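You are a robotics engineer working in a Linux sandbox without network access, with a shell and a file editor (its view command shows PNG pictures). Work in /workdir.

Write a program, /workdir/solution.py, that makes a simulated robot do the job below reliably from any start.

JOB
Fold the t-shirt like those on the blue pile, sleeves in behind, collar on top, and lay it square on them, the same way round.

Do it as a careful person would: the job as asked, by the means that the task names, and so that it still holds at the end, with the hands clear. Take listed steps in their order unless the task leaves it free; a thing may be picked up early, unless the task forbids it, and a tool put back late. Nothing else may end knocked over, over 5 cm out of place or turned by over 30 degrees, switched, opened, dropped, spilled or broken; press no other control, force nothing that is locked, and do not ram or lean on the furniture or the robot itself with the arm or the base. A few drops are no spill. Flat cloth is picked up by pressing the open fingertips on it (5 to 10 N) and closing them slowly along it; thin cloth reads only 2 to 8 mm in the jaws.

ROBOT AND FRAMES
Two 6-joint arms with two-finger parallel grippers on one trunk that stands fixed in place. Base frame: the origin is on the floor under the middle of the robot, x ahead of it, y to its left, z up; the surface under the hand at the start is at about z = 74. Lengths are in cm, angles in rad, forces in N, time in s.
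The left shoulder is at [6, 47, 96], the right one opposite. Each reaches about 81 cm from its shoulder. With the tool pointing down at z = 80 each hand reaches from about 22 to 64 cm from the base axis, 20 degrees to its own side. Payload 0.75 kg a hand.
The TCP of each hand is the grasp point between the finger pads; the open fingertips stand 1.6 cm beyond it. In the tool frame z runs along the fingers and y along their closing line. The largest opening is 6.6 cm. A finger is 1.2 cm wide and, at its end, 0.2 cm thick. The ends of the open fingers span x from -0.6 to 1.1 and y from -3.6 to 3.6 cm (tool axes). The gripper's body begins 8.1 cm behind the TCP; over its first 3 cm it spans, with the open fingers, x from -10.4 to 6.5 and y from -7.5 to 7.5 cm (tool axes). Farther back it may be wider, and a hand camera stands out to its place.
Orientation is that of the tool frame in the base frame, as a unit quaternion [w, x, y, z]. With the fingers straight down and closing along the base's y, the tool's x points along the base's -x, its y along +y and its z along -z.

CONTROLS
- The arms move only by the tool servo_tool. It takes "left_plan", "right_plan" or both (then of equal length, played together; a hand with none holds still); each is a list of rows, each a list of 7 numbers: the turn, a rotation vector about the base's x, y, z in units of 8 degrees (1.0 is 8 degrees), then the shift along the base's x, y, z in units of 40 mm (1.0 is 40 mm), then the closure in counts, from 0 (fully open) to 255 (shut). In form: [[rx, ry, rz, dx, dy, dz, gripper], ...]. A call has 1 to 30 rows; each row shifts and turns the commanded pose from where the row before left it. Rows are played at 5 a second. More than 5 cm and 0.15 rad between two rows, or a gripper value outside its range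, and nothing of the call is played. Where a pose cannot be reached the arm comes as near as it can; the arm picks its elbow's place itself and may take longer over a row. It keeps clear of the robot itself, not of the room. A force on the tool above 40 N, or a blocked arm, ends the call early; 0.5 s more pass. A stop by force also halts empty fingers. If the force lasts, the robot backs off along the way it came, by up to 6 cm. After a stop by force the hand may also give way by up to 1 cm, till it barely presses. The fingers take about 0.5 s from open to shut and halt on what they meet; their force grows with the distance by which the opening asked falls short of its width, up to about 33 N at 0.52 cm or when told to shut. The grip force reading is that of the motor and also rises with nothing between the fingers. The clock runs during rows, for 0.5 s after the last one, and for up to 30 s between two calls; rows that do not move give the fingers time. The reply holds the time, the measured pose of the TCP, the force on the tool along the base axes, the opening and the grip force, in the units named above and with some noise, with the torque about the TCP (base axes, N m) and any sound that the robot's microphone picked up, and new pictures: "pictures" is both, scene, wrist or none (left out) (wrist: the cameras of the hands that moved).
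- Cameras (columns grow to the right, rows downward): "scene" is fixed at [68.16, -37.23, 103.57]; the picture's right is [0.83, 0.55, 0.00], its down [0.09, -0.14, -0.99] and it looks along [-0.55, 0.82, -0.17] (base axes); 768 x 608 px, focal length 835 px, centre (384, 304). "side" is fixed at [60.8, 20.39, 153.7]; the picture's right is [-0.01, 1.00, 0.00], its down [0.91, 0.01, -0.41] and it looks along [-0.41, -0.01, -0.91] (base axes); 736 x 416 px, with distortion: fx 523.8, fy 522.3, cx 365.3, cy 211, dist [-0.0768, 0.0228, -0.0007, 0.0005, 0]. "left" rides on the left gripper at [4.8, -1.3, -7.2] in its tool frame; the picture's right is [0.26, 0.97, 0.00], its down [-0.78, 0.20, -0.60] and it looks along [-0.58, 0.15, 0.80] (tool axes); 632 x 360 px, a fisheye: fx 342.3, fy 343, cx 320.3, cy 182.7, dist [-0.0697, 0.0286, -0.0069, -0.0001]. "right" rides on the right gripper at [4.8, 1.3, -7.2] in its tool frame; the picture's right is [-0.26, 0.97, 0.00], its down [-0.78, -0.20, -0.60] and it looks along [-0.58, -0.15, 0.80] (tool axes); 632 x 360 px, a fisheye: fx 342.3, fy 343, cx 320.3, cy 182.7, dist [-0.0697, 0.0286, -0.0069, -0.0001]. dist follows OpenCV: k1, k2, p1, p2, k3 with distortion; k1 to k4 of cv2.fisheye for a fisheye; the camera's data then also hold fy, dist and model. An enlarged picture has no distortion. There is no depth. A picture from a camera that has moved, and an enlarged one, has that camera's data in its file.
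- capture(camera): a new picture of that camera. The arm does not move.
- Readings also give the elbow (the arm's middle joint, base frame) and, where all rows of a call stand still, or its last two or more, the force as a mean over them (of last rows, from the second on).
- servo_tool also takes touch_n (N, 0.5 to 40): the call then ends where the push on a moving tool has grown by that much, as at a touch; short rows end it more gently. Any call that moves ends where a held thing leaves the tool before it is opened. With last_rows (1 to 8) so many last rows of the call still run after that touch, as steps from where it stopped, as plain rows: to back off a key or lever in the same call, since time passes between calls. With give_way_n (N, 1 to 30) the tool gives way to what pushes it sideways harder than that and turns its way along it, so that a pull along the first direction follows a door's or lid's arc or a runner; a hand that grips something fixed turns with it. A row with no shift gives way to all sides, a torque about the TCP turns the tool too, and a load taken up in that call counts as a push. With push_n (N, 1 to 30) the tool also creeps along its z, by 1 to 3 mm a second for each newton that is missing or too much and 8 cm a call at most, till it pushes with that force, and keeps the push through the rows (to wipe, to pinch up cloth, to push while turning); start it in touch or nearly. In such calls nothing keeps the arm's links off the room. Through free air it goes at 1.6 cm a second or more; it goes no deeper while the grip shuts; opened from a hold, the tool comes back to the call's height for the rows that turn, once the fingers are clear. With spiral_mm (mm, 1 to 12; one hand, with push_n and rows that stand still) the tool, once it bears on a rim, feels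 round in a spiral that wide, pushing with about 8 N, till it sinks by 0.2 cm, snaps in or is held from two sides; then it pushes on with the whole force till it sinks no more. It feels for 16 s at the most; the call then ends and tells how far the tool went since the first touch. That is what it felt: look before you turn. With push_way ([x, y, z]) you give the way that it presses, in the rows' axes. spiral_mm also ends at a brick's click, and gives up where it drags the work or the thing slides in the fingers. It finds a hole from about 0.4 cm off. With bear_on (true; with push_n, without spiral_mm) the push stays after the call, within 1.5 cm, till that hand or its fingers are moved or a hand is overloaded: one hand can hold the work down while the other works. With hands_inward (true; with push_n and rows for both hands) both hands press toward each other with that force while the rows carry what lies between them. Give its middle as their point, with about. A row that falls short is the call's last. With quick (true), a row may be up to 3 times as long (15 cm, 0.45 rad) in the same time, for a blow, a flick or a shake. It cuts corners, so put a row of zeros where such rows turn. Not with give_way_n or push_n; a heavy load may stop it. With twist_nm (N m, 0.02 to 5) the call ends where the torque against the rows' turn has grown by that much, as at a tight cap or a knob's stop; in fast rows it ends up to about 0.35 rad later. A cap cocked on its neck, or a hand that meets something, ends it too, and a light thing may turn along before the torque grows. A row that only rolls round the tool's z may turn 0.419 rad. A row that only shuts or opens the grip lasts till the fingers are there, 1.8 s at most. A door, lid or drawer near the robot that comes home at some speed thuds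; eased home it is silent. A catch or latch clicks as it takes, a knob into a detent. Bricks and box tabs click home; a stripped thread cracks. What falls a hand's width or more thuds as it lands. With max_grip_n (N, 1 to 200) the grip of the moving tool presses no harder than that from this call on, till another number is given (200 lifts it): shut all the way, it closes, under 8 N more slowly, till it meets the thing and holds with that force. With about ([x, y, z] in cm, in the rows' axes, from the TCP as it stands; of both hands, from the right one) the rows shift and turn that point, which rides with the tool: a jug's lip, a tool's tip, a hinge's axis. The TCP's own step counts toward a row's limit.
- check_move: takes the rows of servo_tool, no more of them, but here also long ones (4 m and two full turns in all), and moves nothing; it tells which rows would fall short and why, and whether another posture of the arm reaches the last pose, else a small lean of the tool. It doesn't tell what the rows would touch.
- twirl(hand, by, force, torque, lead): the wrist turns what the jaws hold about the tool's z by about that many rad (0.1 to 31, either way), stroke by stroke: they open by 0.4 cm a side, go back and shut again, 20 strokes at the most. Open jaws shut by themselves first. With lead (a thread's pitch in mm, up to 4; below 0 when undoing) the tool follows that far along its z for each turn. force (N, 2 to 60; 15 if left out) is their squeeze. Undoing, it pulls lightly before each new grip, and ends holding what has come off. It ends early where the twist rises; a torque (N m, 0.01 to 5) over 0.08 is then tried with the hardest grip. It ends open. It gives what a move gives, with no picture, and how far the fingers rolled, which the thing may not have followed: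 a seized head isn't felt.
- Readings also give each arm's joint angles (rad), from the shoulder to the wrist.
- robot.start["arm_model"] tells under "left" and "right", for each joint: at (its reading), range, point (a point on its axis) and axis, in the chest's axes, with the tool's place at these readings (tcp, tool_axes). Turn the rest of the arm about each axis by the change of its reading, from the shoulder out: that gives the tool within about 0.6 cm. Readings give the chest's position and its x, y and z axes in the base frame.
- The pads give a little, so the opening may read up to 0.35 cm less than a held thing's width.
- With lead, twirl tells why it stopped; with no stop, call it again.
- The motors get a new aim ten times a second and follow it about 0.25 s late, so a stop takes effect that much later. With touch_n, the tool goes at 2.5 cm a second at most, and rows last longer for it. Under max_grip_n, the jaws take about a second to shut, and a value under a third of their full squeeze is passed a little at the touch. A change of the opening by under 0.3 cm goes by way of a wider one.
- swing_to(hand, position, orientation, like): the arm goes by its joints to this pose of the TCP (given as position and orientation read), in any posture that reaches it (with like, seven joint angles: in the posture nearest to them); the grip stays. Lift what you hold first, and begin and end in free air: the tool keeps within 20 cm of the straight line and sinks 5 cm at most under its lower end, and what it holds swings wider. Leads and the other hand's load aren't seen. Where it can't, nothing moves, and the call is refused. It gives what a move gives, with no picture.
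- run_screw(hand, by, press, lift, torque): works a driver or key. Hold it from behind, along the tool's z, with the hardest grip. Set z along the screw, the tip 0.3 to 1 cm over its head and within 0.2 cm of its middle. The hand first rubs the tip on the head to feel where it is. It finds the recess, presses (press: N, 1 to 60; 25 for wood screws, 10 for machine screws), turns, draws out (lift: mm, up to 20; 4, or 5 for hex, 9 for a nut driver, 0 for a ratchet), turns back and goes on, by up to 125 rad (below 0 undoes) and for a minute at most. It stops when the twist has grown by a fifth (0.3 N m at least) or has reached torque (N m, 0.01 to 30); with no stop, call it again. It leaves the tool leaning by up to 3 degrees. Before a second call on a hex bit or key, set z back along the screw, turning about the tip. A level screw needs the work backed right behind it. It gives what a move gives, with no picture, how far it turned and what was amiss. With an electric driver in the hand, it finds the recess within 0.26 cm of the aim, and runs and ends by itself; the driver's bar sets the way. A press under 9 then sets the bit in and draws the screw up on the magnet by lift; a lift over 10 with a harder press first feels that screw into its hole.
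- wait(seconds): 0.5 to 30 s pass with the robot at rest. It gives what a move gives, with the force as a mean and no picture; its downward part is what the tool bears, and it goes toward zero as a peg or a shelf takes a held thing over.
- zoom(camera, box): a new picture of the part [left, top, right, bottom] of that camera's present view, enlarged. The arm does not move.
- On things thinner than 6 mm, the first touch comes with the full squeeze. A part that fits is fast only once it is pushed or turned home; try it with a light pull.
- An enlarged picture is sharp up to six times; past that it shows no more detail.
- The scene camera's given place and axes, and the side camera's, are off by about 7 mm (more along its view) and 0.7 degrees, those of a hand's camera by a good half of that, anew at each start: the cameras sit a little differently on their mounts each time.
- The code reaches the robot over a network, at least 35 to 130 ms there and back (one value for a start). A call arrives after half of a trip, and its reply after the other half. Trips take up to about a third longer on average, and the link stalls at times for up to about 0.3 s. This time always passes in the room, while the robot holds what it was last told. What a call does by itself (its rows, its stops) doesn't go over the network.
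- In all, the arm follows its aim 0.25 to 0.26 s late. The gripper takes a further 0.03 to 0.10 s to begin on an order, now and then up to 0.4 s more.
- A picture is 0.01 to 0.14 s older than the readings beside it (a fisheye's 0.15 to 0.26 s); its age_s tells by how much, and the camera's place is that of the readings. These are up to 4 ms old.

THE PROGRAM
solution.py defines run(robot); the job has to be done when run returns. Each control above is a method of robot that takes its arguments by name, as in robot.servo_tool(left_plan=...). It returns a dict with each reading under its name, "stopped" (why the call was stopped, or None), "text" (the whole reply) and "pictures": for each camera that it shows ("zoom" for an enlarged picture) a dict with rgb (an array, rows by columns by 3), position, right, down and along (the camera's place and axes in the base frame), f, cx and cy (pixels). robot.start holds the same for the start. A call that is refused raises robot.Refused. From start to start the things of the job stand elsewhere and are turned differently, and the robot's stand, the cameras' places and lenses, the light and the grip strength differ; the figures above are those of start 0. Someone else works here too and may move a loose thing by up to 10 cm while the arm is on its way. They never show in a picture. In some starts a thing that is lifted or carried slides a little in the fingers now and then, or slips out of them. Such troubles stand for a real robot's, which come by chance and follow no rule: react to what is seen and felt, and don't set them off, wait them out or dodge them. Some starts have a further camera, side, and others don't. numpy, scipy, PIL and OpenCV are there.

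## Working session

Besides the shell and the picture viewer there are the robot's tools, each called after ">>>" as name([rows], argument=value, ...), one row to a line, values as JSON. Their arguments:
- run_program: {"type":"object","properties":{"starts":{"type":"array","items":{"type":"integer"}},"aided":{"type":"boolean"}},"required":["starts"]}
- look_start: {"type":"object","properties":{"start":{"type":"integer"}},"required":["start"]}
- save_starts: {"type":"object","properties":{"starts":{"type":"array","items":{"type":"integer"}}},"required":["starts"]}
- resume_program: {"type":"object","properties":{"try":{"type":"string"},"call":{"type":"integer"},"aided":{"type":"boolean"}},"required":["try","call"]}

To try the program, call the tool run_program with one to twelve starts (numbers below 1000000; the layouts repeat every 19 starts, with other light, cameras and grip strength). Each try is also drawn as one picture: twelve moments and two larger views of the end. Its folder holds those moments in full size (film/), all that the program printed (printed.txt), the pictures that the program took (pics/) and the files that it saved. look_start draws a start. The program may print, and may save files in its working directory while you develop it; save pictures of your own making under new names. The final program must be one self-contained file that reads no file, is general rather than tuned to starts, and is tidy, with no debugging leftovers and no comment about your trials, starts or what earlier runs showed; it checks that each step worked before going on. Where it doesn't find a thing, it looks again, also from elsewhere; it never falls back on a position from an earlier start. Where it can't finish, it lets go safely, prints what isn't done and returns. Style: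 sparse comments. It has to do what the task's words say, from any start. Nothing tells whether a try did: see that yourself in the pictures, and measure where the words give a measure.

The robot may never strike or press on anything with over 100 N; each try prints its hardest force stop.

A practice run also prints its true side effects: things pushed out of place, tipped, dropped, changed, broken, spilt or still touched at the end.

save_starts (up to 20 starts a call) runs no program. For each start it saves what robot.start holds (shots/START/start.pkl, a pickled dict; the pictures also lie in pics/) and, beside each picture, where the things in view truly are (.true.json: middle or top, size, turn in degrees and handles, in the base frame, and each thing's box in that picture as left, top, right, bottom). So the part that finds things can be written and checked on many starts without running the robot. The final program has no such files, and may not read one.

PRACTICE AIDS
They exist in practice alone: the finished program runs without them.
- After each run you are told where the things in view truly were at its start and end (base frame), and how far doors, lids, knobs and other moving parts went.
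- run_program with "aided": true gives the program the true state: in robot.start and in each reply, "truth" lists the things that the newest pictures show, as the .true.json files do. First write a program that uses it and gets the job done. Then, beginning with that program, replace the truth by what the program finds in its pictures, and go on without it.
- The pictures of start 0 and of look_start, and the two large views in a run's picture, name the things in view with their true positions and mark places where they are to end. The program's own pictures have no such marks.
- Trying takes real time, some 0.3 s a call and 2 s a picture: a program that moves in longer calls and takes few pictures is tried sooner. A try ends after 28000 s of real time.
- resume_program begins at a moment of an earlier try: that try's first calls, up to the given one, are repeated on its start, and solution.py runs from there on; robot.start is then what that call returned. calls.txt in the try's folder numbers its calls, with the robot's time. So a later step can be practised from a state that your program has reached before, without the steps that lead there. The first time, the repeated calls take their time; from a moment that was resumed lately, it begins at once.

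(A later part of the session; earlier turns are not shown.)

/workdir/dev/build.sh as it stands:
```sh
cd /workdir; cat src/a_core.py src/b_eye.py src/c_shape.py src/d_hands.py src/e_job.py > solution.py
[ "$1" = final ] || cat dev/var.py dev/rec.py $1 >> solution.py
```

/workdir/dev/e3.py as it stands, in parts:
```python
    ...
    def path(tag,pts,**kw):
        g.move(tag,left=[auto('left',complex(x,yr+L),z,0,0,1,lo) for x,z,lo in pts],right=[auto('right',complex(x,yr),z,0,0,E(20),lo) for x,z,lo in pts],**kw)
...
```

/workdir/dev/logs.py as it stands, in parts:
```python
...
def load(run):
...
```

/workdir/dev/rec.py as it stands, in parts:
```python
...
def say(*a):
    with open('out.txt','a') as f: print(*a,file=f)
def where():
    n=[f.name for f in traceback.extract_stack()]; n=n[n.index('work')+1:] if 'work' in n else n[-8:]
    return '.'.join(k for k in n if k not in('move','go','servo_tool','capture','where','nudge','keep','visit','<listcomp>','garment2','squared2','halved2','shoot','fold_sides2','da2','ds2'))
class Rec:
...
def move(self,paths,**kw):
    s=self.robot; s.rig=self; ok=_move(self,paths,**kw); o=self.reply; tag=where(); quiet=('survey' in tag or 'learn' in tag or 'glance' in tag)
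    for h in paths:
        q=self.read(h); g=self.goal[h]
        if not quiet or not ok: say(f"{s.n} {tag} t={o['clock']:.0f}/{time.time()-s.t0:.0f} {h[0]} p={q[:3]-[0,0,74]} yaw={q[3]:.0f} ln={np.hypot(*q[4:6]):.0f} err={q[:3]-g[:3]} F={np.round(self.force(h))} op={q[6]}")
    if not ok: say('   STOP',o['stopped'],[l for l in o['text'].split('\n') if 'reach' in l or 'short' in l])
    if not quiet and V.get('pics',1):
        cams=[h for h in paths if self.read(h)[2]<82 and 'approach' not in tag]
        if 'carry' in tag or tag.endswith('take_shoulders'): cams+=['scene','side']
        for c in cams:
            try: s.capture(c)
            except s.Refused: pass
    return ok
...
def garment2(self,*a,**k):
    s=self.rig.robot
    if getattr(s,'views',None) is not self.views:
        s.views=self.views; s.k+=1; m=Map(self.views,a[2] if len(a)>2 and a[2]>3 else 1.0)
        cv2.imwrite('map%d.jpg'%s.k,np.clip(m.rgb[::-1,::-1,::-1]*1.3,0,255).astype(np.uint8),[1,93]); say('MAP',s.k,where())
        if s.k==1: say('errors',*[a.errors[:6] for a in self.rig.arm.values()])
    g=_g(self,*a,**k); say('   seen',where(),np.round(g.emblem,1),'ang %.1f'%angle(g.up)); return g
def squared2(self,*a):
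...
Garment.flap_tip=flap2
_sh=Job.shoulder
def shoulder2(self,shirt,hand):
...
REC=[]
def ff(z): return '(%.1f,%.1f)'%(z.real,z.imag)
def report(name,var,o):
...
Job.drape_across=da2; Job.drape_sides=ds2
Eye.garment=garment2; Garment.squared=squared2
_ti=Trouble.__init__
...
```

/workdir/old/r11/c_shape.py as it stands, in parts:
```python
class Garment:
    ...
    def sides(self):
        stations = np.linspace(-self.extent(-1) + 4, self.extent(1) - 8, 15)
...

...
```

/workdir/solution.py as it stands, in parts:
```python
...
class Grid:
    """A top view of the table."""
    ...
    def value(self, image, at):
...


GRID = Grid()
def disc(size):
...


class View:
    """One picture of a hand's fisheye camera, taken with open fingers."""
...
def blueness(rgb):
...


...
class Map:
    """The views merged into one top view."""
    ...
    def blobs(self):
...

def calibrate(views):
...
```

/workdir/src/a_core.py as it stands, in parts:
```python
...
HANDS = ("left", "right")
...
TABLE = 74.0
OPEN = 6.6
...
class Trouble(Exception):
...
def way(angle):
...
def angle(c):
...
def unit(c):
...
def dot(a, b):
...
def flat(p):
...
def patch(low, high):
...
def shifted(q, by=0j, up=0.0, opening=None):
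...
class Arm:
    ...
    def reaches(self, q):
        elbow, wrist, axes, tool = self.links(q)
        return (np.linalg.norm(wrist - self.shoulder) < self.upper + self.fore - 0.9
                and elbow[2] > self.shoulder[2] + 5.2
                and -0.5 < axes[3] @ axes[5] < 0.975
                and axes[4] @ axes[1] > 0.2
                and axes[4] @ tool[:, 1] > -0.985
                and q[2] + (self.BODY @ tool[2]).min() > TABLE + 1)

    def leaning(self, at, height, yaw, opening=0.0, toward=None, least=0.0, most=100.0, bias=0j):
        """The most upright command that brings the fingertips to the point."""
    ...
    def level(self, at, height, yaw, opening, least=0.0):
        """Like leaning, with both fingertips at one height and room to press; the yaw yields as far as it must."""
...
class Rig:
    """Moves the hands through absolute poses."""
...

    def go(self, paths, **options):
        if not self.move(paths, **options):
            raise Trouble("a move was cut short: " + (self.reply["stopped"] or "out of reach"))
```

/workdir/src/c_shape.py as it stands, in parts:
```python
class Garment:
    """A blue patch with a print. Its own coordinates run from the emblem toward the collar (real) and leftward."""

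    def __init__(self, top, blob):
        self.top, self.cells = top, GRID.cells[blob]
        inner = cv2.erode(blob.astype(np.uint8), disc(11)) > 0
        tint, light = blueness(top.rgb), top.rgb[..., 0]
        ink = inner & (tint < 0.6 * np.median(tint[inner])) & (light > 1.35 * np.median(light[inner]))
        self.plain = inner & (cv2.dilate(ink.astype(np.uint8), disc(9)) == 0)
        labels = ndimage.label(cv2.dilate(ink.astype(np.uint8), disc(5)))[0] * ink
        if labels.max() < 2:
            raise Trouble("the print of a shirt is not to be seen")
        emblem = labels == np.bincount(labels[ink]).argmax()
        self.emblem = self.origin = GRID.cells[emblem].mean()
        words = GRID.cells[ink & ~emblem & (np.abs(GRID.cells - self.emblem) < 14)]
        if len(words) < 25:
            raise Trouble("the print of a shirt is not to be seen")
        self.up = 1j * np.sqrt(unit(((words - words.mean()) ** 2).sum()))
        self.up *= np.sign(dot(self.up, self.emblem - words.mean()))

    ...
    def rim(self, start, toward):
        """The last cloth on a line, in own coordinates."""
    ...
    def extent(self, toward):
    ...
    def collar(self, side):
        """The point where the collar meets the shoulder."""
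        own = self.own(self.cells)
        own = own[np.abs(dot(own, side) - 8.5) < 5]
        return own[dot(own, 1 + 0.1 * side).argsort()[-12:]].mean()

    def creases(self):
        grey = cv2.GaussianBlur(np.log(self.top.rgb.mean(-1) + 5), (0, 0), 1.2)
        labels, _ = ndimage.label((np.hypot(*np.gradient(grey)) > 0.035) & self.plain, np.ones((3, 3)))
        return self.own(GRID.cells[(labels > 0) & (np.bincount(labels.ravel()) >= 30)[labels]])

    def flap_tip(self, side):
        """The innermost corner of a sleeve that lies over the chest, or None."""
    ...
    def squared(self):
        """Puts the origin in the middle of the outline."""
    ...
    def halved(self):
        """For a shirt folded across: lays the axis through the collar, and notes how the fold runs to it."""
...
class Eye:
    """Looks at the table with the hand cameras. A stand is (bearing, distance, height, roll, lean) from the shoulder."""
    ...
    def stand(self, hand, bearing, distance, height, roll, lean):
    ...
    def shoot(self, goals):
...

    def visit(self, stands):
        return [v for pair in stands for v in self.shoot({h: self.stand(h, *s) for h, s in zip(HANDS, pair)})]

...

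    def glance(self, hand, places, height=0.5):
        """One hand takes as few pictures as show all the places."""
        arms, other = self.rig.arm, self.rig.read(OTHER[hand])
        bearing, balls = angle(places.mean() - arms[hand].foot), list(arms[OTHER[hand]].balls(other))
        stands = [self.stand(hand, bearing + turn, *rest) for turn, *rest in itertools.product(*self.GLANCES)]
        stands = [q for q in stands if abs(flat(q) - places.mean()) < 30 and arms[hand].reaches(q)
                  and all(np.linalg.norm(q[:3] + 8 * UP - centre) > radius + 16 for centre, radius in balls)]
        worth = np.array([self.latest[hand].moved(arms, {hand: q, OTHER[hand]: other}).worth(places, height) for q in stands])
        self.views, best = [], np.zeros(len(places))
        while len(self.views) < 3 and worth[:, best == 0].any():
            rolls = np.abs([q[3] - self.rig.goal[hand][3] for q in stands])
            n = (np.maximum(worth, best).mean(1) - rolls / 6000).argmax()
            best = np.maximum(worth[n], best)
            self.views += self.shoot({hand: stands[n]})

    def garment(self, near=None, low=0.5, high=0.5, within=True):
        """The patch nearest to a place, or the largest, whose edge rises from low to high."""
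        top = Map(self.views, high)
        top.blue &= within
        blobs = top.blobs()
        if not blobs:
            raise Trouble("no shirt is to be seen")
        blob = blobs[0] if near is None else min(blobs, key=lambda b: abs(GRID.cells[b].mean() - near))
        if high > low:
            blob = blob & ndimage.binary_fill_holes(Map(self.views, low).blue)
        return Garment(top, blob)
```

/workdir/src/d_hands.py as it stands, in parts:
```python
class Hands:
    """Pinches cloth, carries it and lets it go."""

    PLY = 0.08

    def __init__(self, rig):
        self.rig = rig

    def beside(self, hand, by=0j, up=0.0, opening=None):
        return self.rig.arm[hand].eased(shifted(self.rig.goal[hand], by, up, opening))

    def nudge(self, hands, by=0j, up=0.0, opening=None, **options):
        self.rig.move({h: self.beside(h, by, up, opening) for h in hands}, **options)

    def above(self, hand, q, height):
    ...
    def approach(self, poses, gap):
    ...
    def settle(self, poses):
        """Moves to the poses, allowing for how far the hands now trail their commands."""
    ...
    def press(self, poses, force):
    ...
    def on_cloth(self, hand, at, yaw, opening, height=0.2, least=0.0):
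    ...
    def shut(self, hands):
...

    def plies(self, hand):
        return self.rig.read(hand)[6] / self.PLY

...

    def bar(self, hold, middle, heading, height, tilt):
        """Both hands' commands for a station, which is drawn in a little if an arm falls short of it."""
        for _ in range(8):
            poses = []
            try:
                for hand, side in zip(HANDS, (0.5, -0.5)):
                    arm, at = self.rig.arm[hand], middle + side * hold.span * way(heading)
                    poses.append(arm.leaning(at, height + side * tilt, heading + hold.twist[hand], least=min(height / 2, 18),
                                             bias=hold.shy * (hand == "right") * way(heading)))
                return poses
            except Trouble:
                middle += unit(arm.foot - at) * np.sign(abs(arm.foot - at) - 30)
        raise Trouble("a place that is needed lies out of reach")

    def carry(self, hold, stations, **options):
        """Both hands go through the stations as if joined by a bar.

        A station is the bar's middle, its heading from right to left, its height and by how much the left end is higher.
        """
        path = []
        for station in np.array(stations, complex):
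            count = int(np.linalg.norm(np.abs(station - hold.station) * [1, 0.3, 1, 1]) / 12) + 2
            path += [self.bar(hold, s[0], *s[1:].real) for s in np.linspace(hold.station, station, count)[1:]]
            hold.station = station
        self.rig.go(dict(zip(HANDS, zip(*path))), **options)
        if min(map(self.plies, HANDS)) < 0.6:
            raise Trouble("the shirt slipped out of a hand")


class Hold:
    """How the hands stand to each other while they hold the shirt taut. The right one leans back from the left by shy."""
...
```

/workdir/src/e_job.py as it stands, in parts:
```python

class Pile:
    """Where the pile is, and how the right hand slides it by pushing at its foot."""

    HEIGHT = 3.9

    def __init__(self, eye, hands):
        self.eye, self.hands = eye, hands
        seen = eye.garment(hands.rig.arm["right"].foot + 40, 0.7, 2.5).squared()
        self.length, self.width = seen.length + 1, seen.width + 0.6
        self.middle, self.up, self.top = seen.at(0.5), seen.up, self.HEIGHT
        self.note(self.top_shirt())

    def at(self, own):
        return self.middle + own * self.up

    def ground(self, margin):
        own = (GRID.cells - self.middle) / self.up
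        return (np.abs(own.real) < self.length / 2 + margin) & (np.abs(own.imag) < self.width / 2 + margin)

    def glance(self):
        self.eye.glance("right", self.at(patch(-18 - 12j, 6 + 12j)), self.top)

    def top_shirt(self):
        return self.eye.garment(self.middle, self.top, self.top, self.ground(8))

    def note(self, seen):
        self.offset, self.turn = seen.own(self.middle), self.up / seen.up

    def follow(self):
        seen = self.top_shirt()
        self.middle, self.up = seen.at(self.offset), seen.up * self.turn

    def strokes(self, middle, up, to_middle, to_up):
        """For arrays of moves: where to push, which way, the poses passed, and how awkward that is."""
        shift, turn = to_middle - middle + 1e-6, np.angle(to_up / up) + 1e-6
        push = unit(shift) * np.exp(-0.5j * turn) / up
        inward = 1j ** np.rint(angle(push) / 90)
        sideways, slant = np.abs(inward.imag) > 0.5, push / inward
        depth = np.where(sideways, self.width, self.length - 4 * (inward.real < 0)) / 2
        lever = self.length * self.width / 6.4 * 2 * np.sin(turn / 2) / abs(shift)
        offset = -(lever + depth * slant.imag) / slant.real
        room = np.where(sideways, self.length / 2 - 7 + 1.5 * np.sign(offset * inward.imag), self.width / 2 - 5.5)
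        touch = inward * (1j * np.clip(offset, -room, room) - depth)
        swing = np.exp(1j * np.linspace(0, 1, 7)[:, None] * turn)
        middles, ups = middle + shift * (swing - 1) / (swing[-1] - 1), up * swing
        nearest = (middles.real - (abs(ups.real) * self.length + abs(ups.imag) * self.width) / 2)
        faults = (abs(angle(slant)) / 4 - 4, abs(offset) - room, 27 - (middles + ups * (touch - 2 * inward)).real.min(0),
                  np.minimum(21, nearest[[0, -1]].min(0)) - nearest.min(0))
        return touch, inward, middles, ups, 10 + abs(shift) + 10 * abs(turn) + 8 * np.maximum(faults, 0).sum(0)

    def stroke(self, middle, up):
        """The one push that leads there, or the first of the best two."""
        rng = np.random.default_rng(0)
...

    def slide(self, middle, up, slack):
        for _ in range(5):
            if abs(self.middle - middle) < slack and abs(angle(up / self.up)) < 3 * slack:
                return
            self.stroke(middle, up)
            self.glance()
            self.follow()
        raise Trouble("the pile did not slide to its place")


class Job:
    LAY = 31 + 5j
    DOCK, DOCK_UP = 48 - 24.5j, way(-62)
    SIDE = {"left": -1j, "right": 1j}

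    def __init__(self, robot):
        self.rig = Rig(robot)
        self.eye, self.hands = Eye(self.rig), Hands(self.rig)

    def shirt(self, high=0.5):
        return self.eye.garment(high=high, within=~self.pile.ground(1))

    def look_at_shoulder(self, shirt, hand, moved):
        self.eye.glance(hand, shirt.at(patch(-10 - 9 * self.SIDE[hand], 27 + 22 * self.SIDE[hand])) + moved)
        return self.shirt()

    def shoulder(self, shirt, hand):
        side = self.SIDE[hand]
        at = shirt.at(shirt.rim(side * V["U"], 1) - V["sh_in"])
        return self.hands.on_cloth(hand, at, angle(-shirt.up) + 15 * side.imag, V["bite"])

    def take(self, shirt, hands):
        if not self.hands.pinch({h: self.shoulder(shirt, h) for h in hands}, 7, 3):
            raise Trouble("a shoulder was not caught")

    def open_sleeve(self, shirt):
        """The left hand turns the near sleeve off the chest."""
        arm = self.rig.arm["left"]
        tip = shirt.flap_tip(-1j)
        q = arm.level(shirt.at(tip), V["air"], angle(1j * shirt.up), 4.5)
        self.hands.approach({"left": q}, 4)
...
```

```bash
cd /workdir && mkdir -p old/r13 && cp src/*.py dev/rec.py dev/var.py old/r13/ && python - <<'E'
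s=open('src/a_core.py').read()
s=s.replace("self.upper + self.fore - 0.9\n","self.upper + self.fore - 0.9 - (q[2] - TABLE) / 50\n")
s=s[:s.index("    def go(self, paths")]+'''    def go(self, paths, **options):
        """Like move, but goes on past a row that fell short, and gives up at a stop."""
        paths = {h: np.atleast_2d(p) for h, p in paths.items()}
        while all(map(len, paths.values())) and not self.move(paths, **options):
            if self.reply["stopped"]:
                raise Trouble("a move was stopped: " + self.reply["stopped"])
            passed = sum(np.linalg.norm(p[:, :3] - self.goal[h][:3], axis=1) for h, p in paths.items()).argmin()
            paths = {h: p[passed + 1:] for h, p in paths.items()}
'''
open('src/a_core.py','w').write(s)

s=open('src/c_shape.py').read()
a=s.index('    def __init__(self, top, blob)'); b=s.index('    def at(self, own)')
s=s[:a]+'''    PRINT, SEARCH = (Grid(-reach * (1 + 1j), reach * (1 + 1j)).cells for reach in (11, 30))

    def __init__(self, top, blob, guess=None):
        self.top, self.cells = top, GRID.cells[blob]
        inner = cv2.erode(blob.astype(np.uint8), disc(11)) > 0
        tint, light = blueness(top.rgb), top.rgb[..., 0]
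        pale = np.clip(1 - tint / np.median(tint[blob]), 0, 1) * inner * (light > 1.2 * np.median(light[blob]))
        self.plain = inner & (cv2.dilate((pale > 0.4).astype(np.uint8), disc(9)) == 0)
        self.emblem, self.up = self.match_print(pale, *guess) if guess else self.read_print(pale > 0.4)
        self.origin = self.emblem
        self.print = GRID.value(pale, self.at(self.PRINT))

    @staticmethod
    def read_print(ink):
        """The emblem is the largest mark, and a line of words runs below it."""
        labels = ndimage.label(cv2.dilate(ink.astype(np.uint8), disc(5)))[0] * ink
        if labels.max() < 2:
            raise Trouble("the print of a shirt is not to be seen")
        largest = labels == np.bincount(labels[ink]).argmax()
        emblem = GRID.cells[largest].mean()
        words = GRID.cells[ink & ~largest & (np.abs(GRID.cells - emblem) < 14)]
        if len(words) < 25 or largest.sum() < 150:
            raise Trouble("the print of a shirt is not to be seen")
        up = 1j * np.sqrt(unit(((words - words.mean()) ** 2).sum()))
        return emblem, up * np.sign(dot(up, emblem - words.mean()))

    def match_print(self, pale, pattern, emblem, up):
        """Finds a known print near the place and the direction that are expected."""
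        pattern = np.float32((pattern - pattern.mean()) / (pattern.var() * pattern.size))
        found = []
        for turned in up * way(np.arange(-36, 37, 1.5)):
            score = cv2.matchTemplate(np.float32(GRID.value(pale, emblem + self.SEARCH * turned)), pattern, cv2.TM_CCORR)
            peak = np.unravel_index(score.argmax(), score.shape)
            found.append((score[peak], emblem + (self.SEARCH[peak] - self.PRINT[0, 0]) * turned, turned))
        score, emblem, up = np.mean(sorted(found, key=lambda f: f[0])[-2:], 0)
        self.score = score.real
        if score.real < 0.4:
            raise Trouble("the print of a shirt is not to be seen")
        return emblem, unit(up)

'''+s[b:]
s=s.replace('''    def creases(self):''','''    def shoulder(self, side, out):
        """The shoulder's edge, that far to the side of the collar."""
        return self.rim(1j * self.collar(side).imag + out * side, 1)

    def creases(self):''')
s=s.replace('''        return own[dot(own, 1 + 0.1 * side).argsort()[-12:]].mean()
''','''        if own.real.max(initial=0) < 15:
            raise Trouble("the collar is not to be seen")
        return own[dot(own, 1 + 0.1 * side).argsort()[-12:]].mean()
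''')
a=s.index('    def visit(self, stands)'); b=s.index('    def glance(')
s=s[:a]+'''    def visit(self, stands, aside):
        change = np.array([4, -3, 0, 0, 0]) * aside
        return [v for pair in stands for v in self.shoot({h: self.stand(h, *(s + change)) for h, s in zip(HANDS, pair)})]

    def learn(self):
        """Fits the errors of the arms to views of the shirt from many sides."""
        for aside in range(3):
            close, self.views = self.visit(self.TOUR, aside), self.visit(self.SURVEY, aside)
            if calibrate(close + self.views) > 60:
                return
        raise Trouble("no shirt is to be seen")

'''+s[b:]
s=s[:s.index('    def garment(self')]+'''    def find(self, read, hand=None, places=None, height=0.5):
        """Looks with one hand at the places, or with both at the table, and again from elsewhere if reading fails."""
        for aside in range(3):
            if hand:
                self.glance(hand, places + 0.4 * aside * (places - places.mean()), height)
            else:
                self.views = self.visit(self.SURVEY, aside)
            with contextlib.suppress(Trouble):
                return read()
        return read()

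    def garment(self, low, high, within=True, guess=None):
        """The largest printed patch, whose edge rises from low to high."""
        top = Map(self.views, high)
        top.blue &= within
        foot = ndimage.binary_fill_holes(Map(self.views, low).blue) if high > low else True
        for blob in top.blobs():
            with contextlib.suppress(Trouble):
                return Garment(top, blob & foot, guess)
        raise Trouble("no shirt is to be seen")
'''
s=s.replace("def glance(self, hand, places, height=0.5)","def glance(self, hand, places, height)")
s=s.replace('''        worth = np.array([self.latest''','''        if not stands:
            raise Trouble("there is no room to look")
        worth = np.array([self.latest''').replace("while len(self.views) < 3 and worth[:, best == 0].any():","while not self.views or len(self.views) < 3 and worth[:, best == 0].any():")
open('src/c_shape.py','w').write(s)

s=open('src/d_hands.py').read()
s=s.replace('''    PLY = 0.08

''','')
a=s.index('    def plies('); b=s.index('    def bar(')
s=s[:a]+'''    def held(self, hand):
        return self.rig.reply[hand + "_opening"]

    def pinch(self, poses, force, thickness, inward):
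        """A hand that gets too little tries again, deeper and a step inward. Returns how far each has stepped."""
        self.press(poses, force)
        self.shut(poses)
        stepped = dict.fromkeys(poses, 0j)
        for _ in range(2):
            thin = [h for h in poses if self.held(h) < thickness]
            if thin:
                self.rig.move({h: [shifted(self.rig.goal[h], share * inward[h], up, min(poses[h][6] + 0.6, OPEN))
                                   for share, up in ((0, 2), (1, 3), (1, -0.5))] for h in thin}, least=2)
                self.shut(thin)
                stepped.update({h: stepped[h] + inward[h] for h in thin})
        if min(map(self.held, poses)) < thickness / 2:
            raise Trouble("the fingers did not catch the shirt")
        return stepped

    def drag(self, hand, to):
        start = self.rig.goal[hand]
        self.rig.go({hand: self.rig.arm[hand].leaning(to, 1.5, start[3])}, step=3)
        self.check_hold([hand])
        return to - flat(start)

    def check_hold(self, hands):
        if min(map(self.held, hands)) < 0.05:
            raise Trouble("the shirt slipped out of a hand")

    def rise(self, hands, by=0j):
        self.rig.move({h: [self.beside(h, by, 4), self.above(h, shifted(self.rig.goal[h], by), 22)] for h in hands})

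    def let_go(self):
        """Lowers whatever is held, opens the fingers and lifts them clear."""
        busy = {h: q for h, q in self.rig.goal.items() if q[6] < 1 or q[2] < TABLE + 15}
        high = {h: self.rig.arm[h].leaning(flat(q), 12, q[3]) for h, q in busy.items() if q[2] > TABLE + 15}
        if high:
            self.rig.move(high, step=3)
        if busy:
            self.nudge(busy, up=1, opening=4, least=3)
            self.rise(busy)

'''+s[b:]
s=s.replace('''        if min(map(self.plies, HANDS)) < 0.6:
            raise Trouble("the shirt slipped out of a hand")
''','''        self.check_hold(HANDS)
''')
open('src/d_hands.py','w').write(s)

s=open('src/e_job.py').read()
strokes=s[s.index('    def strokes('):s.index('    def slide(')]
open('src/e_job.py','w').write('''

class Pile:
    """Where the pile is, and how the right hand slides it by pushing at its foot."""

    HEIGHT = 3.9

    def __init__(self, eye, hands, within):
        self.eye, self.hands = eye, hands
        seen = eye.garment(0.7, 2.5, within).squared()
        self.length, self.width = seen.length + 1, seen.width + 1
        self.middle, self.up, self.top = seen.at(0.5), seen.up, self.HEIGHT
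        self.note(eye.garment(self.top, self.top, within))

    def at(self, own):
        return self.middle + own * self.up

    def own(self, at):
        return (at - self.middle) / self.up

    def ground(self, margin):
        own = self.own(GRID.cells)
        return (np.abs(own.real) < self.length / 2 + margin) & (np.abs(own.imag) < self.width / 2 + margin)

    def top_shirt(self):
        return self.eye.garment(self.top, self.top, self.ground(10), (self.print, self.at(self.emblem), self.up / self.turn))

    def note(self, seen):
        """The pile is followed by the print of its top shirt."""
        self.print, self.emblem, self.turn = seen.print, self.own(seen.emblem), self.up / seen.up

    def follow(self):
        seen = self.top_shirt()
        self.up = seen.up * self.turn
        self.middle = seen.emblem - self.emblem * self.up

    def grow(self, shirt):
        """Takes the shirt as the top one, and tells whether it lies square."""
        self.top, self.print = self.top + 2, shirt.print
        seen = self.eye.find(self.top_shirt)
        off = abs(seen.emblem - self.at(self.emblem))
        self.note(seen)
        return off < 4.5 and abs(angle(self.turn)) < 12 and GRID.value(self.ground(3), seen.cells).mean() > 0.98

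'''+strokes+'''    def slide(self, middle, up, slack):
        for pushes in itertools.count():
            if abs(self.middle - middle) < slack and abs(angle(up / self.up)) < 3 * slack:
                return
            if pushes == 6:
                raise Trouble("the pile does not slide as it is pushed")
            self.stroke(middle, up)
            with contextlib.suppress(Trouble):
                self.eye.find(self.follow, "right", self.at(patch(-18 - 12j, 6 + 12j)), self.top)


class Job:
    """The shirt is hung from its shoulders and draped on the table, which folds it across. It is then hung from
    the line of one side fold and draped on the pile, which puts both sides and the sleeves behind. For that, the
    pile is slid to where both hands reach it, and back afterwards.
    """

    LAY = 31 + 5j
    DOCK, DOCK_UP = 48 - 24.5j, way(-62)
    SIDE = {"left": -1j, "right": 1j}
    SHOULDER, SHOULDER_IN, SHOULDER_BITE, SIDE_BITE = 11.8, 2.2, 3.5, 6.0

    def __init__(self, robot):
        self.rig = Rig(robot)
        self.eye, self.hands = Eye(self.rig), Hands(self.rig)
        self.flat = self.pile = self.home = None

    def find_things(self):
        self.flat = self.eye.garment(0.5, 0.5)
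        own = self.flat.own(GRID.cells)
        self.pile = Pile(self.eye, self.hands, np.any([dot(own, d) > self.flat.extent(d) for d in 1j ** np.arange(4)], 0))

    def shirt(self, emblem, up, high=0.5):
        return self.eye.garment(0.5, high, ~self.pile.ground(1), (self.flat.print, emblem, up))

    def look_at_shoulder(self, shirt, hand, moved=0j):
        side = self.SIDE[hand]

        def read():
            seen = self.shirt(shirt.emblem + moved, shirt.up)
            edge = np.array([seen.collar(side), seen.shoulder(side, self.SHOULDER)])
            if not GRID.value(seen.top.seen, seen.at(edge + 1)).all():
                raise Trouble("a shoulder is not to be seen")
            return seen

        return self.eye.find(read, hand, shirt.at(patch(-10 - 9 * side, 27 + 22 * side)) + moved)

    def open_sleeve(self, shirt, tip, height):
        """The left hand turns the near sleeve off the chest, about the line on which it is folded."""
        arm = self.rig.arm["left"]
        q = arm.level(shirt.at(tip), height, angle(1j * shirt.up), 4.5)
        self.hands.approach({"left": q}, 4)
        self.hands.settle({"left": q})
        self.hands.shut(["left"])
        if self.hands.held("left") > 0.08:
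            hinge = shirt.rim(tip.real + 2, -1j)
            spread = hinge + np.conj(tip - hinge) * unit(shirt.rim(tip.real + 13, -1j) - hinge) ** 2
            arc = [(shirt.at(tip + share * (spread - tip)), z) for share, z in ((0.1, 9), (0.35, 17), (0.65, 18), (1.06, 14))]
            end = shirt.at(spread + 2)
            arc.append((complex(max(end.real, 22.5), end.imag), 9))
            self.rig.go({"left": [arm.leaning(at, z, q[3]) for at, z in arc]}, step=3)
        self.hands.nudge(["left"], up=1, opening=3, least=2)
        self.hands.rise(["left"])

    def bare_shoulder(self, shirt, moved):
        shirt = self.look_at_shoulder(shirt, "left", moved)
        for height in (1.6, 1.1, 0.7):
            tip = shirt.flap_tip(-1j)
            if tip is None or (shirt.collar(-1j) - shirt.shoulder(-1j, self.SHOULDER + 1)).real < 10:
                break
            self.open_sleeve(shirt, tip, height)
            shirt = self.look_at_shoulder(shirt, "left")
        return shirt

    def take(self, shirt, hand):
        side = self.SIDE[hand]
        edge = shirt.shoulder(side, self.SHOULDER)
        if (shirt.collar(side) - edge).real > 9:
            edge = shirt.shoulder(side, self.SHOULDER - 2)
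        if (shirt.collar(side) - edge).real > 9:
            raise Trouble("a shoulder does not lie open")
        q = self.hands.on_cloth(hand, shirt.at(edge - self.SHOULDER_IN), angle(-shirt.up) + 15 * side.imag, self.SHOULDER_BITE)
        self.hands.pinch({hand: q}, 7, 0.18, {hand: -0.4 * shirt.up})
        return flat(self.rig.goal[hand])

    def take_shoulders(self, shirt):
        """The first hand draws the shirt to where the second has room and reach."""
        shift = complex(49.5 - shirt.at(20).real, min(0, -13 - shirt.at(20).imag))
        if shift.real > 2:
            far = self.take(self.look_at_shoulder(shirt, "right"), "right")
            self.take(self.bare_shoulder(shirt, self.hands.drag("right", far + shift)), "left")
        else:
            near = self.take(self.bare_shoulder(shirt, 0), "left")
            moved = self.hands.drag("left", complex(min(near.real, 26.5), min(near.imag, -13)))
            self.take(self.look_at_shoulder(shirt, "right", moved), "right")

    def fold_across(self):
        grip = self.flat.shoulder(1j, self.SHOULDER - 3) + 3 * (1j - 0.45) - self.SHOULDER_IN
        below = self.pile.length / 2 + self.pile.emblem.real
        top, drop = grip.real + below, grip.real + self.flat.extent(-1)
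        hold = Hold(self.rig, 2 * grip.imag - self.SHOULDER_BITE)
        middle, heading, *_ = hold.station
        self.hands.carry(hold, [(middle - 2 + 4j, heading, 18, 0)])
        hold.span += V["stretch"]
        hold.twist = {"left": -90 - V["tw"], "right": -90 + V["tw"]}
        end = self.LAY + 0.5j * hold.span
        hem = end + 2 * top - drop
        # The hem is brushed over the table, sideways and then forward, so that its corners spread.
        brush = [(37 + 6j, 110, drop + 5, -2), (34 + 10j, 100, drop - 2, -2), (hem - 6.5, 90, drop - 2, -2)]
        self.hands.carry(hold, [(42 + 4j, 135, 46, 0)] + brush * V["brush"] + [(hem - 6.5, 90, drop + 6, -2)], pause=6)
        self.hands.carry(hold, [(hem - 6, 90, drop, -1), (hem + V["drag"], 90, drop - 6.5, -1), (end + top + 1.5, 90, top + 0.5, -1)], step=3)
        self.hands.carry(hold, [(end + top - 2, 90, top - 1, 0), (end + 4, 90, 5, 0), (end, 90, 0.8, 0)], step=3.5)
        self.hands.nudge(HANDS, -0.5, 1, opening=self.SHOULDER_BITE, least=3)
        self.hands.rise(HANDS)
        return end + grip.real

    def look_at_half(self, emblem):
        def read():
            self.pile.follow()
            return self.shirt(emblem, -1, 1.0).halved()

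        shirt = self.eye.find(read)
        if abs(shirt.below + self.flat.extent(1) - self.pile.length) > 5:
            raise Trouble("the fold across did not come out right")
        return shirt

    def take_side(self, shirt):
        """Pinches all layers on the line of a side fold: by the fold across, and just inside the hidden hem."""
        line = 0.5j * self.pile.width
        fold = shirt.rim(line, -1)
        places = {"left": fold + V["f_in"] + 0.2j,
                  "right": line - 0.4j + min(self.flat.extent(-1) + 2 * fold.real - V["h_in"], shirt.rim(line, 1).real - 4)}
        along = angle(-shirt.up)
        poses = {"left": self.hands.on_cloth("left", shirt.at(places["left"]), along - 180, self.SIDE_BITE, 0.4),
                 "right": self.hands.on_cloth("right", shirt.at(places["right"]), along, self.SIDE_BITE, 0.4, 20)}
        stepped = self.hands.pinch(poses, 13, 0.45, {"left": 0.8 * shirt.up, "right": -2 * shirt.up})
        return [(places[h] + stepped[h] / shirt.up).real for h in HANDS]

    def fold_sides(self, shirt):
        pile = self.pile
        left, right = self.take_side(shirt)
        ahead = (left + right + shirt.below - self.flat.extent(1)) / 2
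        half = pile.width / 2
        landing = half - self.SIDE_BITE / 2 + 1.3

        def over(*places):
            return [(pile.at(ahead + own), angle(-pile.up), pile.top + height, 0) for own, height in places]

        hold = Hold(self.rig, right - left + V["stretch2"], 18)
        middle, heading, *_ = hold.station
        self.hands.carry(hold, [(middle + 2j, heading, 12, 0)])
        hold.twist["left"] += V["curl"]
        self.hands.carry(hold, [(middle + 3j, heading, 30, 0), (44 + 4j, 50, 48, 0), (46, 80, 50, 0)]
                         + over((1j * (half + 6), 2 * half + 10)), pause=3)
        self.hands.carry(hold, over((-0.8, 2 * half + 5), (-0.8 - 1j * (half + 11), 2 * half - 2.5)), step=3.5)
        hold.twist["left"] -= V["curl"]
        self.hands.carry(hold, over((-1j * (half - 1), 2 * half - 1), (1j * (landing - 3), 5), (1j * landing, 1.5)), step=3.5)
        self.hands.nudge(HANDS, 1j * pile.up, opening=2.5, least=3)
        self.hands.rise(HANDS, 4j * pile.up)

    def fold(self):
        self.eye.learn()
        try:
            self.find_things()
        except Trouble:
            self.eye.find(self.find_things)
        try:
            self.take_shoulders(self.flat)
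        except Trouble:
            self.hands.let_go()
            self.take_shoulders(self.eye.find(lambda: self.shirt(self.flat.emblem, self.flat.up)))
        shirt = self.look_at_half(self.fold_across())
        self.home = self.pile.middle, self.pile.up
        self.pile.slide(self.DOCK, self.DOCK_UP, 2.5)
        self.fold_sides(self.look_at_half(shirt.emblem))
        if not self.pile.grow(self.flat):
            raise Trouble("it does not lie square")

    def put_pile_back(self):
        if self.home:
            self.pile.slide(*self.home, 2)


def run(robot):
    job = Job(robot)
    for step, aim in ((job.fold, "folding the shirt onto the pile"), (job.put_pile_back, "putting the pile back")):
        try:
            step()
        except (Trouble, robot.Refused) as trouble:
            print(f"Not done: {aim}; {trouble}.")
            with contextlib.suppress(Trouble, robot.Refused):
                job.hands.let_go()
''')

r=open('dev/rec.py').read()
r=r.replace("n=n[n.index('work')+1:] if 'work' in n else n[-8:]","n=n[n.index('fold')+1:] if 'fold' in n else n[n.index('put_pile_back'):] if 'put_pile_back' in n else n[-8:]")
r=r.replace("'survey' in tag or","'find' in tag or")
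r=r.replace("m=Map(self.views,a[2] if len(a)>2 and a[2]>3 else 1.0)","m=Map(self.views,5.9 if a[1]>5 else a[1] if len(self.views)<4 else 1.0)")
r=r.replace("'ang %.1f'%angle(g.up)); return g","'ang %.1f'%angle(g.up),'score %.2f'%getattr(g,'score',0)); return g")
a=r.index("_sh=Job.shoulder"); b=r.index("REC=[]")
r=r[:a]+'''_sh=Job.take
def take2(self,shirt,hand):
    s=self.SIDE[hand]; say('   SHOULDER',hand,np.round([shirt.collar(s)]+[shirt.shoulder(s,u) for u in(9.5,11.8,13.5)],1)); return _sh(self,shirt,hand)
Job.take=take2
'''+r[b:]
a=r.index("def ff(z)"); b=r.index("Eye.garment=garment2")
r=r[:a]+r[b:]
r=r.replace("'da2','ds2'","'take2','read'")
open('dev/rec.py','w').write(r)
E
cat > dev/var.py <<'E'


V=dict(stretch=3.8,tw=0,brush=1,drag=15.5,f_in=2.2,h_in=2.5,stretch2=2.3,curl=0)
VARIANTS={
0:dict(),
3:dict(curl=-15),
5:dict(curl=-15,brush=0),
10:dict(stretch2=3),
12:dict(curl=-25),
17:dict(curl=-15,stretch2=3),
18:dict(brush=0),
1:dict(curl=-15,drag=14),
13:dict(drag=14),
7:dict(curl=-15,f_in=1.6),
2:dict(curl=-25,drag=14),
14:dict(f_in=1.6,brush=0),
}
E
cat > dev/t11.py <<'E'
# replays the perception on logged pictures
import sys,pickle,time; sys.path[:0]=['/workdir','/workdir/dev']
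import numpy as np, solution as S
from solution import *
from logs import load
for run in sys.argv[1:]:
    L=load(run); k=int(run.split('_')[1])%19
    class R: start=pickle.load(open(f'/workdir/shots/{k}/start.pkl','rb'))
    job=Job(R); rig=job.rig; groups=[]
    for e in L:
        if e['cam'] not in HANDS or not any(w in e['tag'] for w in('survey','glance','learn','find')): continue
        if not groups or e['tag']!=groups[-1][-1]['tag'] or e['n']-groups[-1][-1]['n']>3: groups.append([])
        groups[-1].append(e)
    for h in HANDS: rig.arm[h].errors=L[-1]['errors'][h]
    def views(g):
        out=[]
        for e in g:
            rig.reply=e['read']; rig.goal=e['goal']; out.append(View(e['pic'],e['cam'],rig.arm,{h:rig.read(h) for h in HANDS}))
        return out
    o=[]; laid=False
    for g in groups:
        tag=g[0]['tag']; job.eye.views=views(g)[-8:]
        P=[t for e in g for t in e['truth'] or [] if 'folded blue' in t['name'] and t['centre'][2]>76]
        def perr(): return 'P(%.1f,%.1f,%.0f)'%(*(lambda z:(z.real,z.imag))(-job.pile.own(flat(P[0]['centre']))),angle(job.pile.up/way(P[0]['yaw']+90))) if P else 'P?'
        try:
            if tag=='learn' and len(g)==8: continue
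            if 'learn' in tag:
                job.find_things(); p=job.pile; o.append('%.1fx%.1f below %.1f grip %s hem %.1f'%(p.length,p.width,p.length/2+p.emblem.real,np.round(job.flat.shoulder(1j,8.8)+3*(1j-.45),1),job.flat.extent(-1))); o.append(perr())
            elif 'shoulder' in tag:
                s=job.shirt(job.flat.emblem,job.flat.up); side=job.SIDE[g[0]['cam']]; o.append('S%.2f/%.0f/%.1f'%(s.score,angle(s.up),(s.collar(side)-s.shoulder(side,12.8)).real))
            elif 'inspect' in tag or 'grow' in tag:
                job.eye.find=lambda read:read(); e0=job.pile.emblem; ok=job.pile.grow(job.flat); o.append('G%d %s %.0f sc%.2f'%(ok,np.round(job.pile.emblem-e0,1),angle(job.pile.turn),job.pile.top_shirt().score))
            elif 'slide' in tag:
                if not P: continue
                job.pile.middle,job.pile.up=flat(P[0]['centre'])+3,way(P[0]['yaw']+100); job.pile.follow(); o.append(perr()+'%.2f'%job.pile.top_shirt().score)
            else:
                job.pile.follow(); s=job.shirt(47+24j,-1,1.0).halved(); o.append(perr()+' H%.2f %.1f'%(s.score,s.below))
        except Trouble as t: o.append('TROUBLE '+tag)
    print(run,*o)
E
sh dev/build.sh final; python dev/t11.py 13_39 13_51 13_40 13_42 13_44 13_45 > /tmp/a.txt & python dev/t11.py 13_46 13_47 13_49 13_52 13_53 13_54; wait; cat /tmp/a.txt
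```

```text
13_46 36.5x28.3 below 12.5 grip (18.4+19.4j) hem 42.6 P(0.1,-0.3,-1) S0.98/-87/5.7 S0.91/-93/5.0 P(0.1,-0.4,-2) H0.95 15.2 P(0.2,-0.5,-1)0.96 P(-0.0,-0.2,0)0.97 P(-0.0,-0.3,-1) H0.95 15.2 G1 (2.6+0.4j) -1 sc0.98
13_47 36.6x27.5 below 12.4 grip (18.4+19.6j) hem 42.4 P(0.5,0.1,1) S0.97/-92/22.1 S0.94/-90/7.5 P(0.5,0.1,2) H0.93 13.6 TROUBLE survey TROUBLE inspect.survey
13_49 36.6x27.9 below 12.5 grip (18.4+19.3j) hem 42.4 P(-0.1,-0.1,-0) S0.99/-86/23.2 S0.96/-83/5.8 P(-0.1,-0.0,0) H0.98 13.4 P(-0.2,-0.6,-1)0.96 P(-0.1,-0.7,-1)0.97 P(-0.1,-0.6,-1) H0.98 13.5 G1 (1.4-0.3j) -3 sc0.98
13_52 36.4x27.4 below 12.3 grip (18.2+19j) hem 42.9 P(0.0,0.1,0) S0.97/-91/25.8 S0.95/-91/5.1 P(-0.0,0.0,-1) H0.89 14.1 P(-0.1,-0.4,0)0.97 P(0.1,-0.7,-1)0.95 P(0.1,-0.6,-1) H0.89 14.2 G1 (1.6+0.4j) 2 sc0.97
13_53 36.4x28.1 below 12.5 grip (18.8+19.2j) hem 42.6 P(-0.2,-0.5,-1) S0.95/-83/5.4 S0.95/-87/5.6 P(-0.2,-0.6,-1) H0.83 13.3 P(-0.2,-0.6,0)0.96 P(-0.1,-0.9,-1)0.95 P(-0.3,-0.8,-1) H0.83 13.5 G1 (2.2-0.2j) -5 sc0.97
13_54 36.2x27.6 below 12.4 grip (18.4+19j) hem 42.6 P(-0.4,-0.3,-1) S0.93/-83/8.0 S0.94/-86/4.8 P(-0.4,-0.3,-2) H0.96 13.8 P(-0.1,-0.6,0)0.95 P(-0.0,-0.7,-1)0.95 P(-0.2,-0.7,-0) H0.96 13.7 G1 (0.2+0.8j) -2 sc0.97
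13_39 36.6x27.8 below 12.6 grip (18.9+18.9j) hem 42.6 P(-0.4,-0.4,0) S0.96/-89/6.1 S0.91/-95/6.0
13_51 36.3x27.9 below 12.3 grip (18.4+19.5j) hem 42.6 P(-0.1,-0.4,-1) S0.74/-87/10.8 TROUBLE take_shoulders.look_at_shoulder.glance
13_40 36.1x28.0 below 12.4 grip (18.4+19.2j) hem 42.6 P(-0.1,-0.4,-2) S0.97/-85/5.8 S0.89/-88/5.4 P(-0.1,-0.5,-3) H0.97 12.1 P(-0.0,-0.4,-1)0.97 P(-0.1,-0.3,-1)0.97 P(-0.1,-0.2,-0) H0.97 12.0 G1 (-0.6-0.6j) 1 sc0.98
13_42 36.7x28.1 below 12.6 grip (18.6+19.3j) hem 42.4 P(-0.3,-0.2,0) S0.97/-82/24.0 S0.94/-79/8.3 P(-0.2,-0.1,1) H0.97 13.0 P(-0.2,-0.6,0)0.98 P(-0.1,-0.6,0)0.98 P(-0.3,-0.7,-1) H0.97 13.1 G1 (2.2-1.5j) -8 sc0.98
13_44 36.9x28.0 below 12.8 grip (18.5+19.2j) hem 43.0 P(-0.3,-0.3,-1) S0.97/-91/8.4 S0.87/-93/5.0 P(-0.3,-0.4,-2) H0.97 13.1 P(0.1,-0.6,0)0.97 P(0.2,-0.8,-1)0.95 P(0.1,-0.6,0)0.95 P(0.1,-0.6,-0) H0.96 13.0 G1 (-0.2+1.2j) -2 sc0.98
13_45 36.4x27.8 below 12.6 grip (18.2+19.4j) hem 42.0 P(-0.1,-0.1,-1) S0.95/-90/25.0 S0.94/-87/7.7
```

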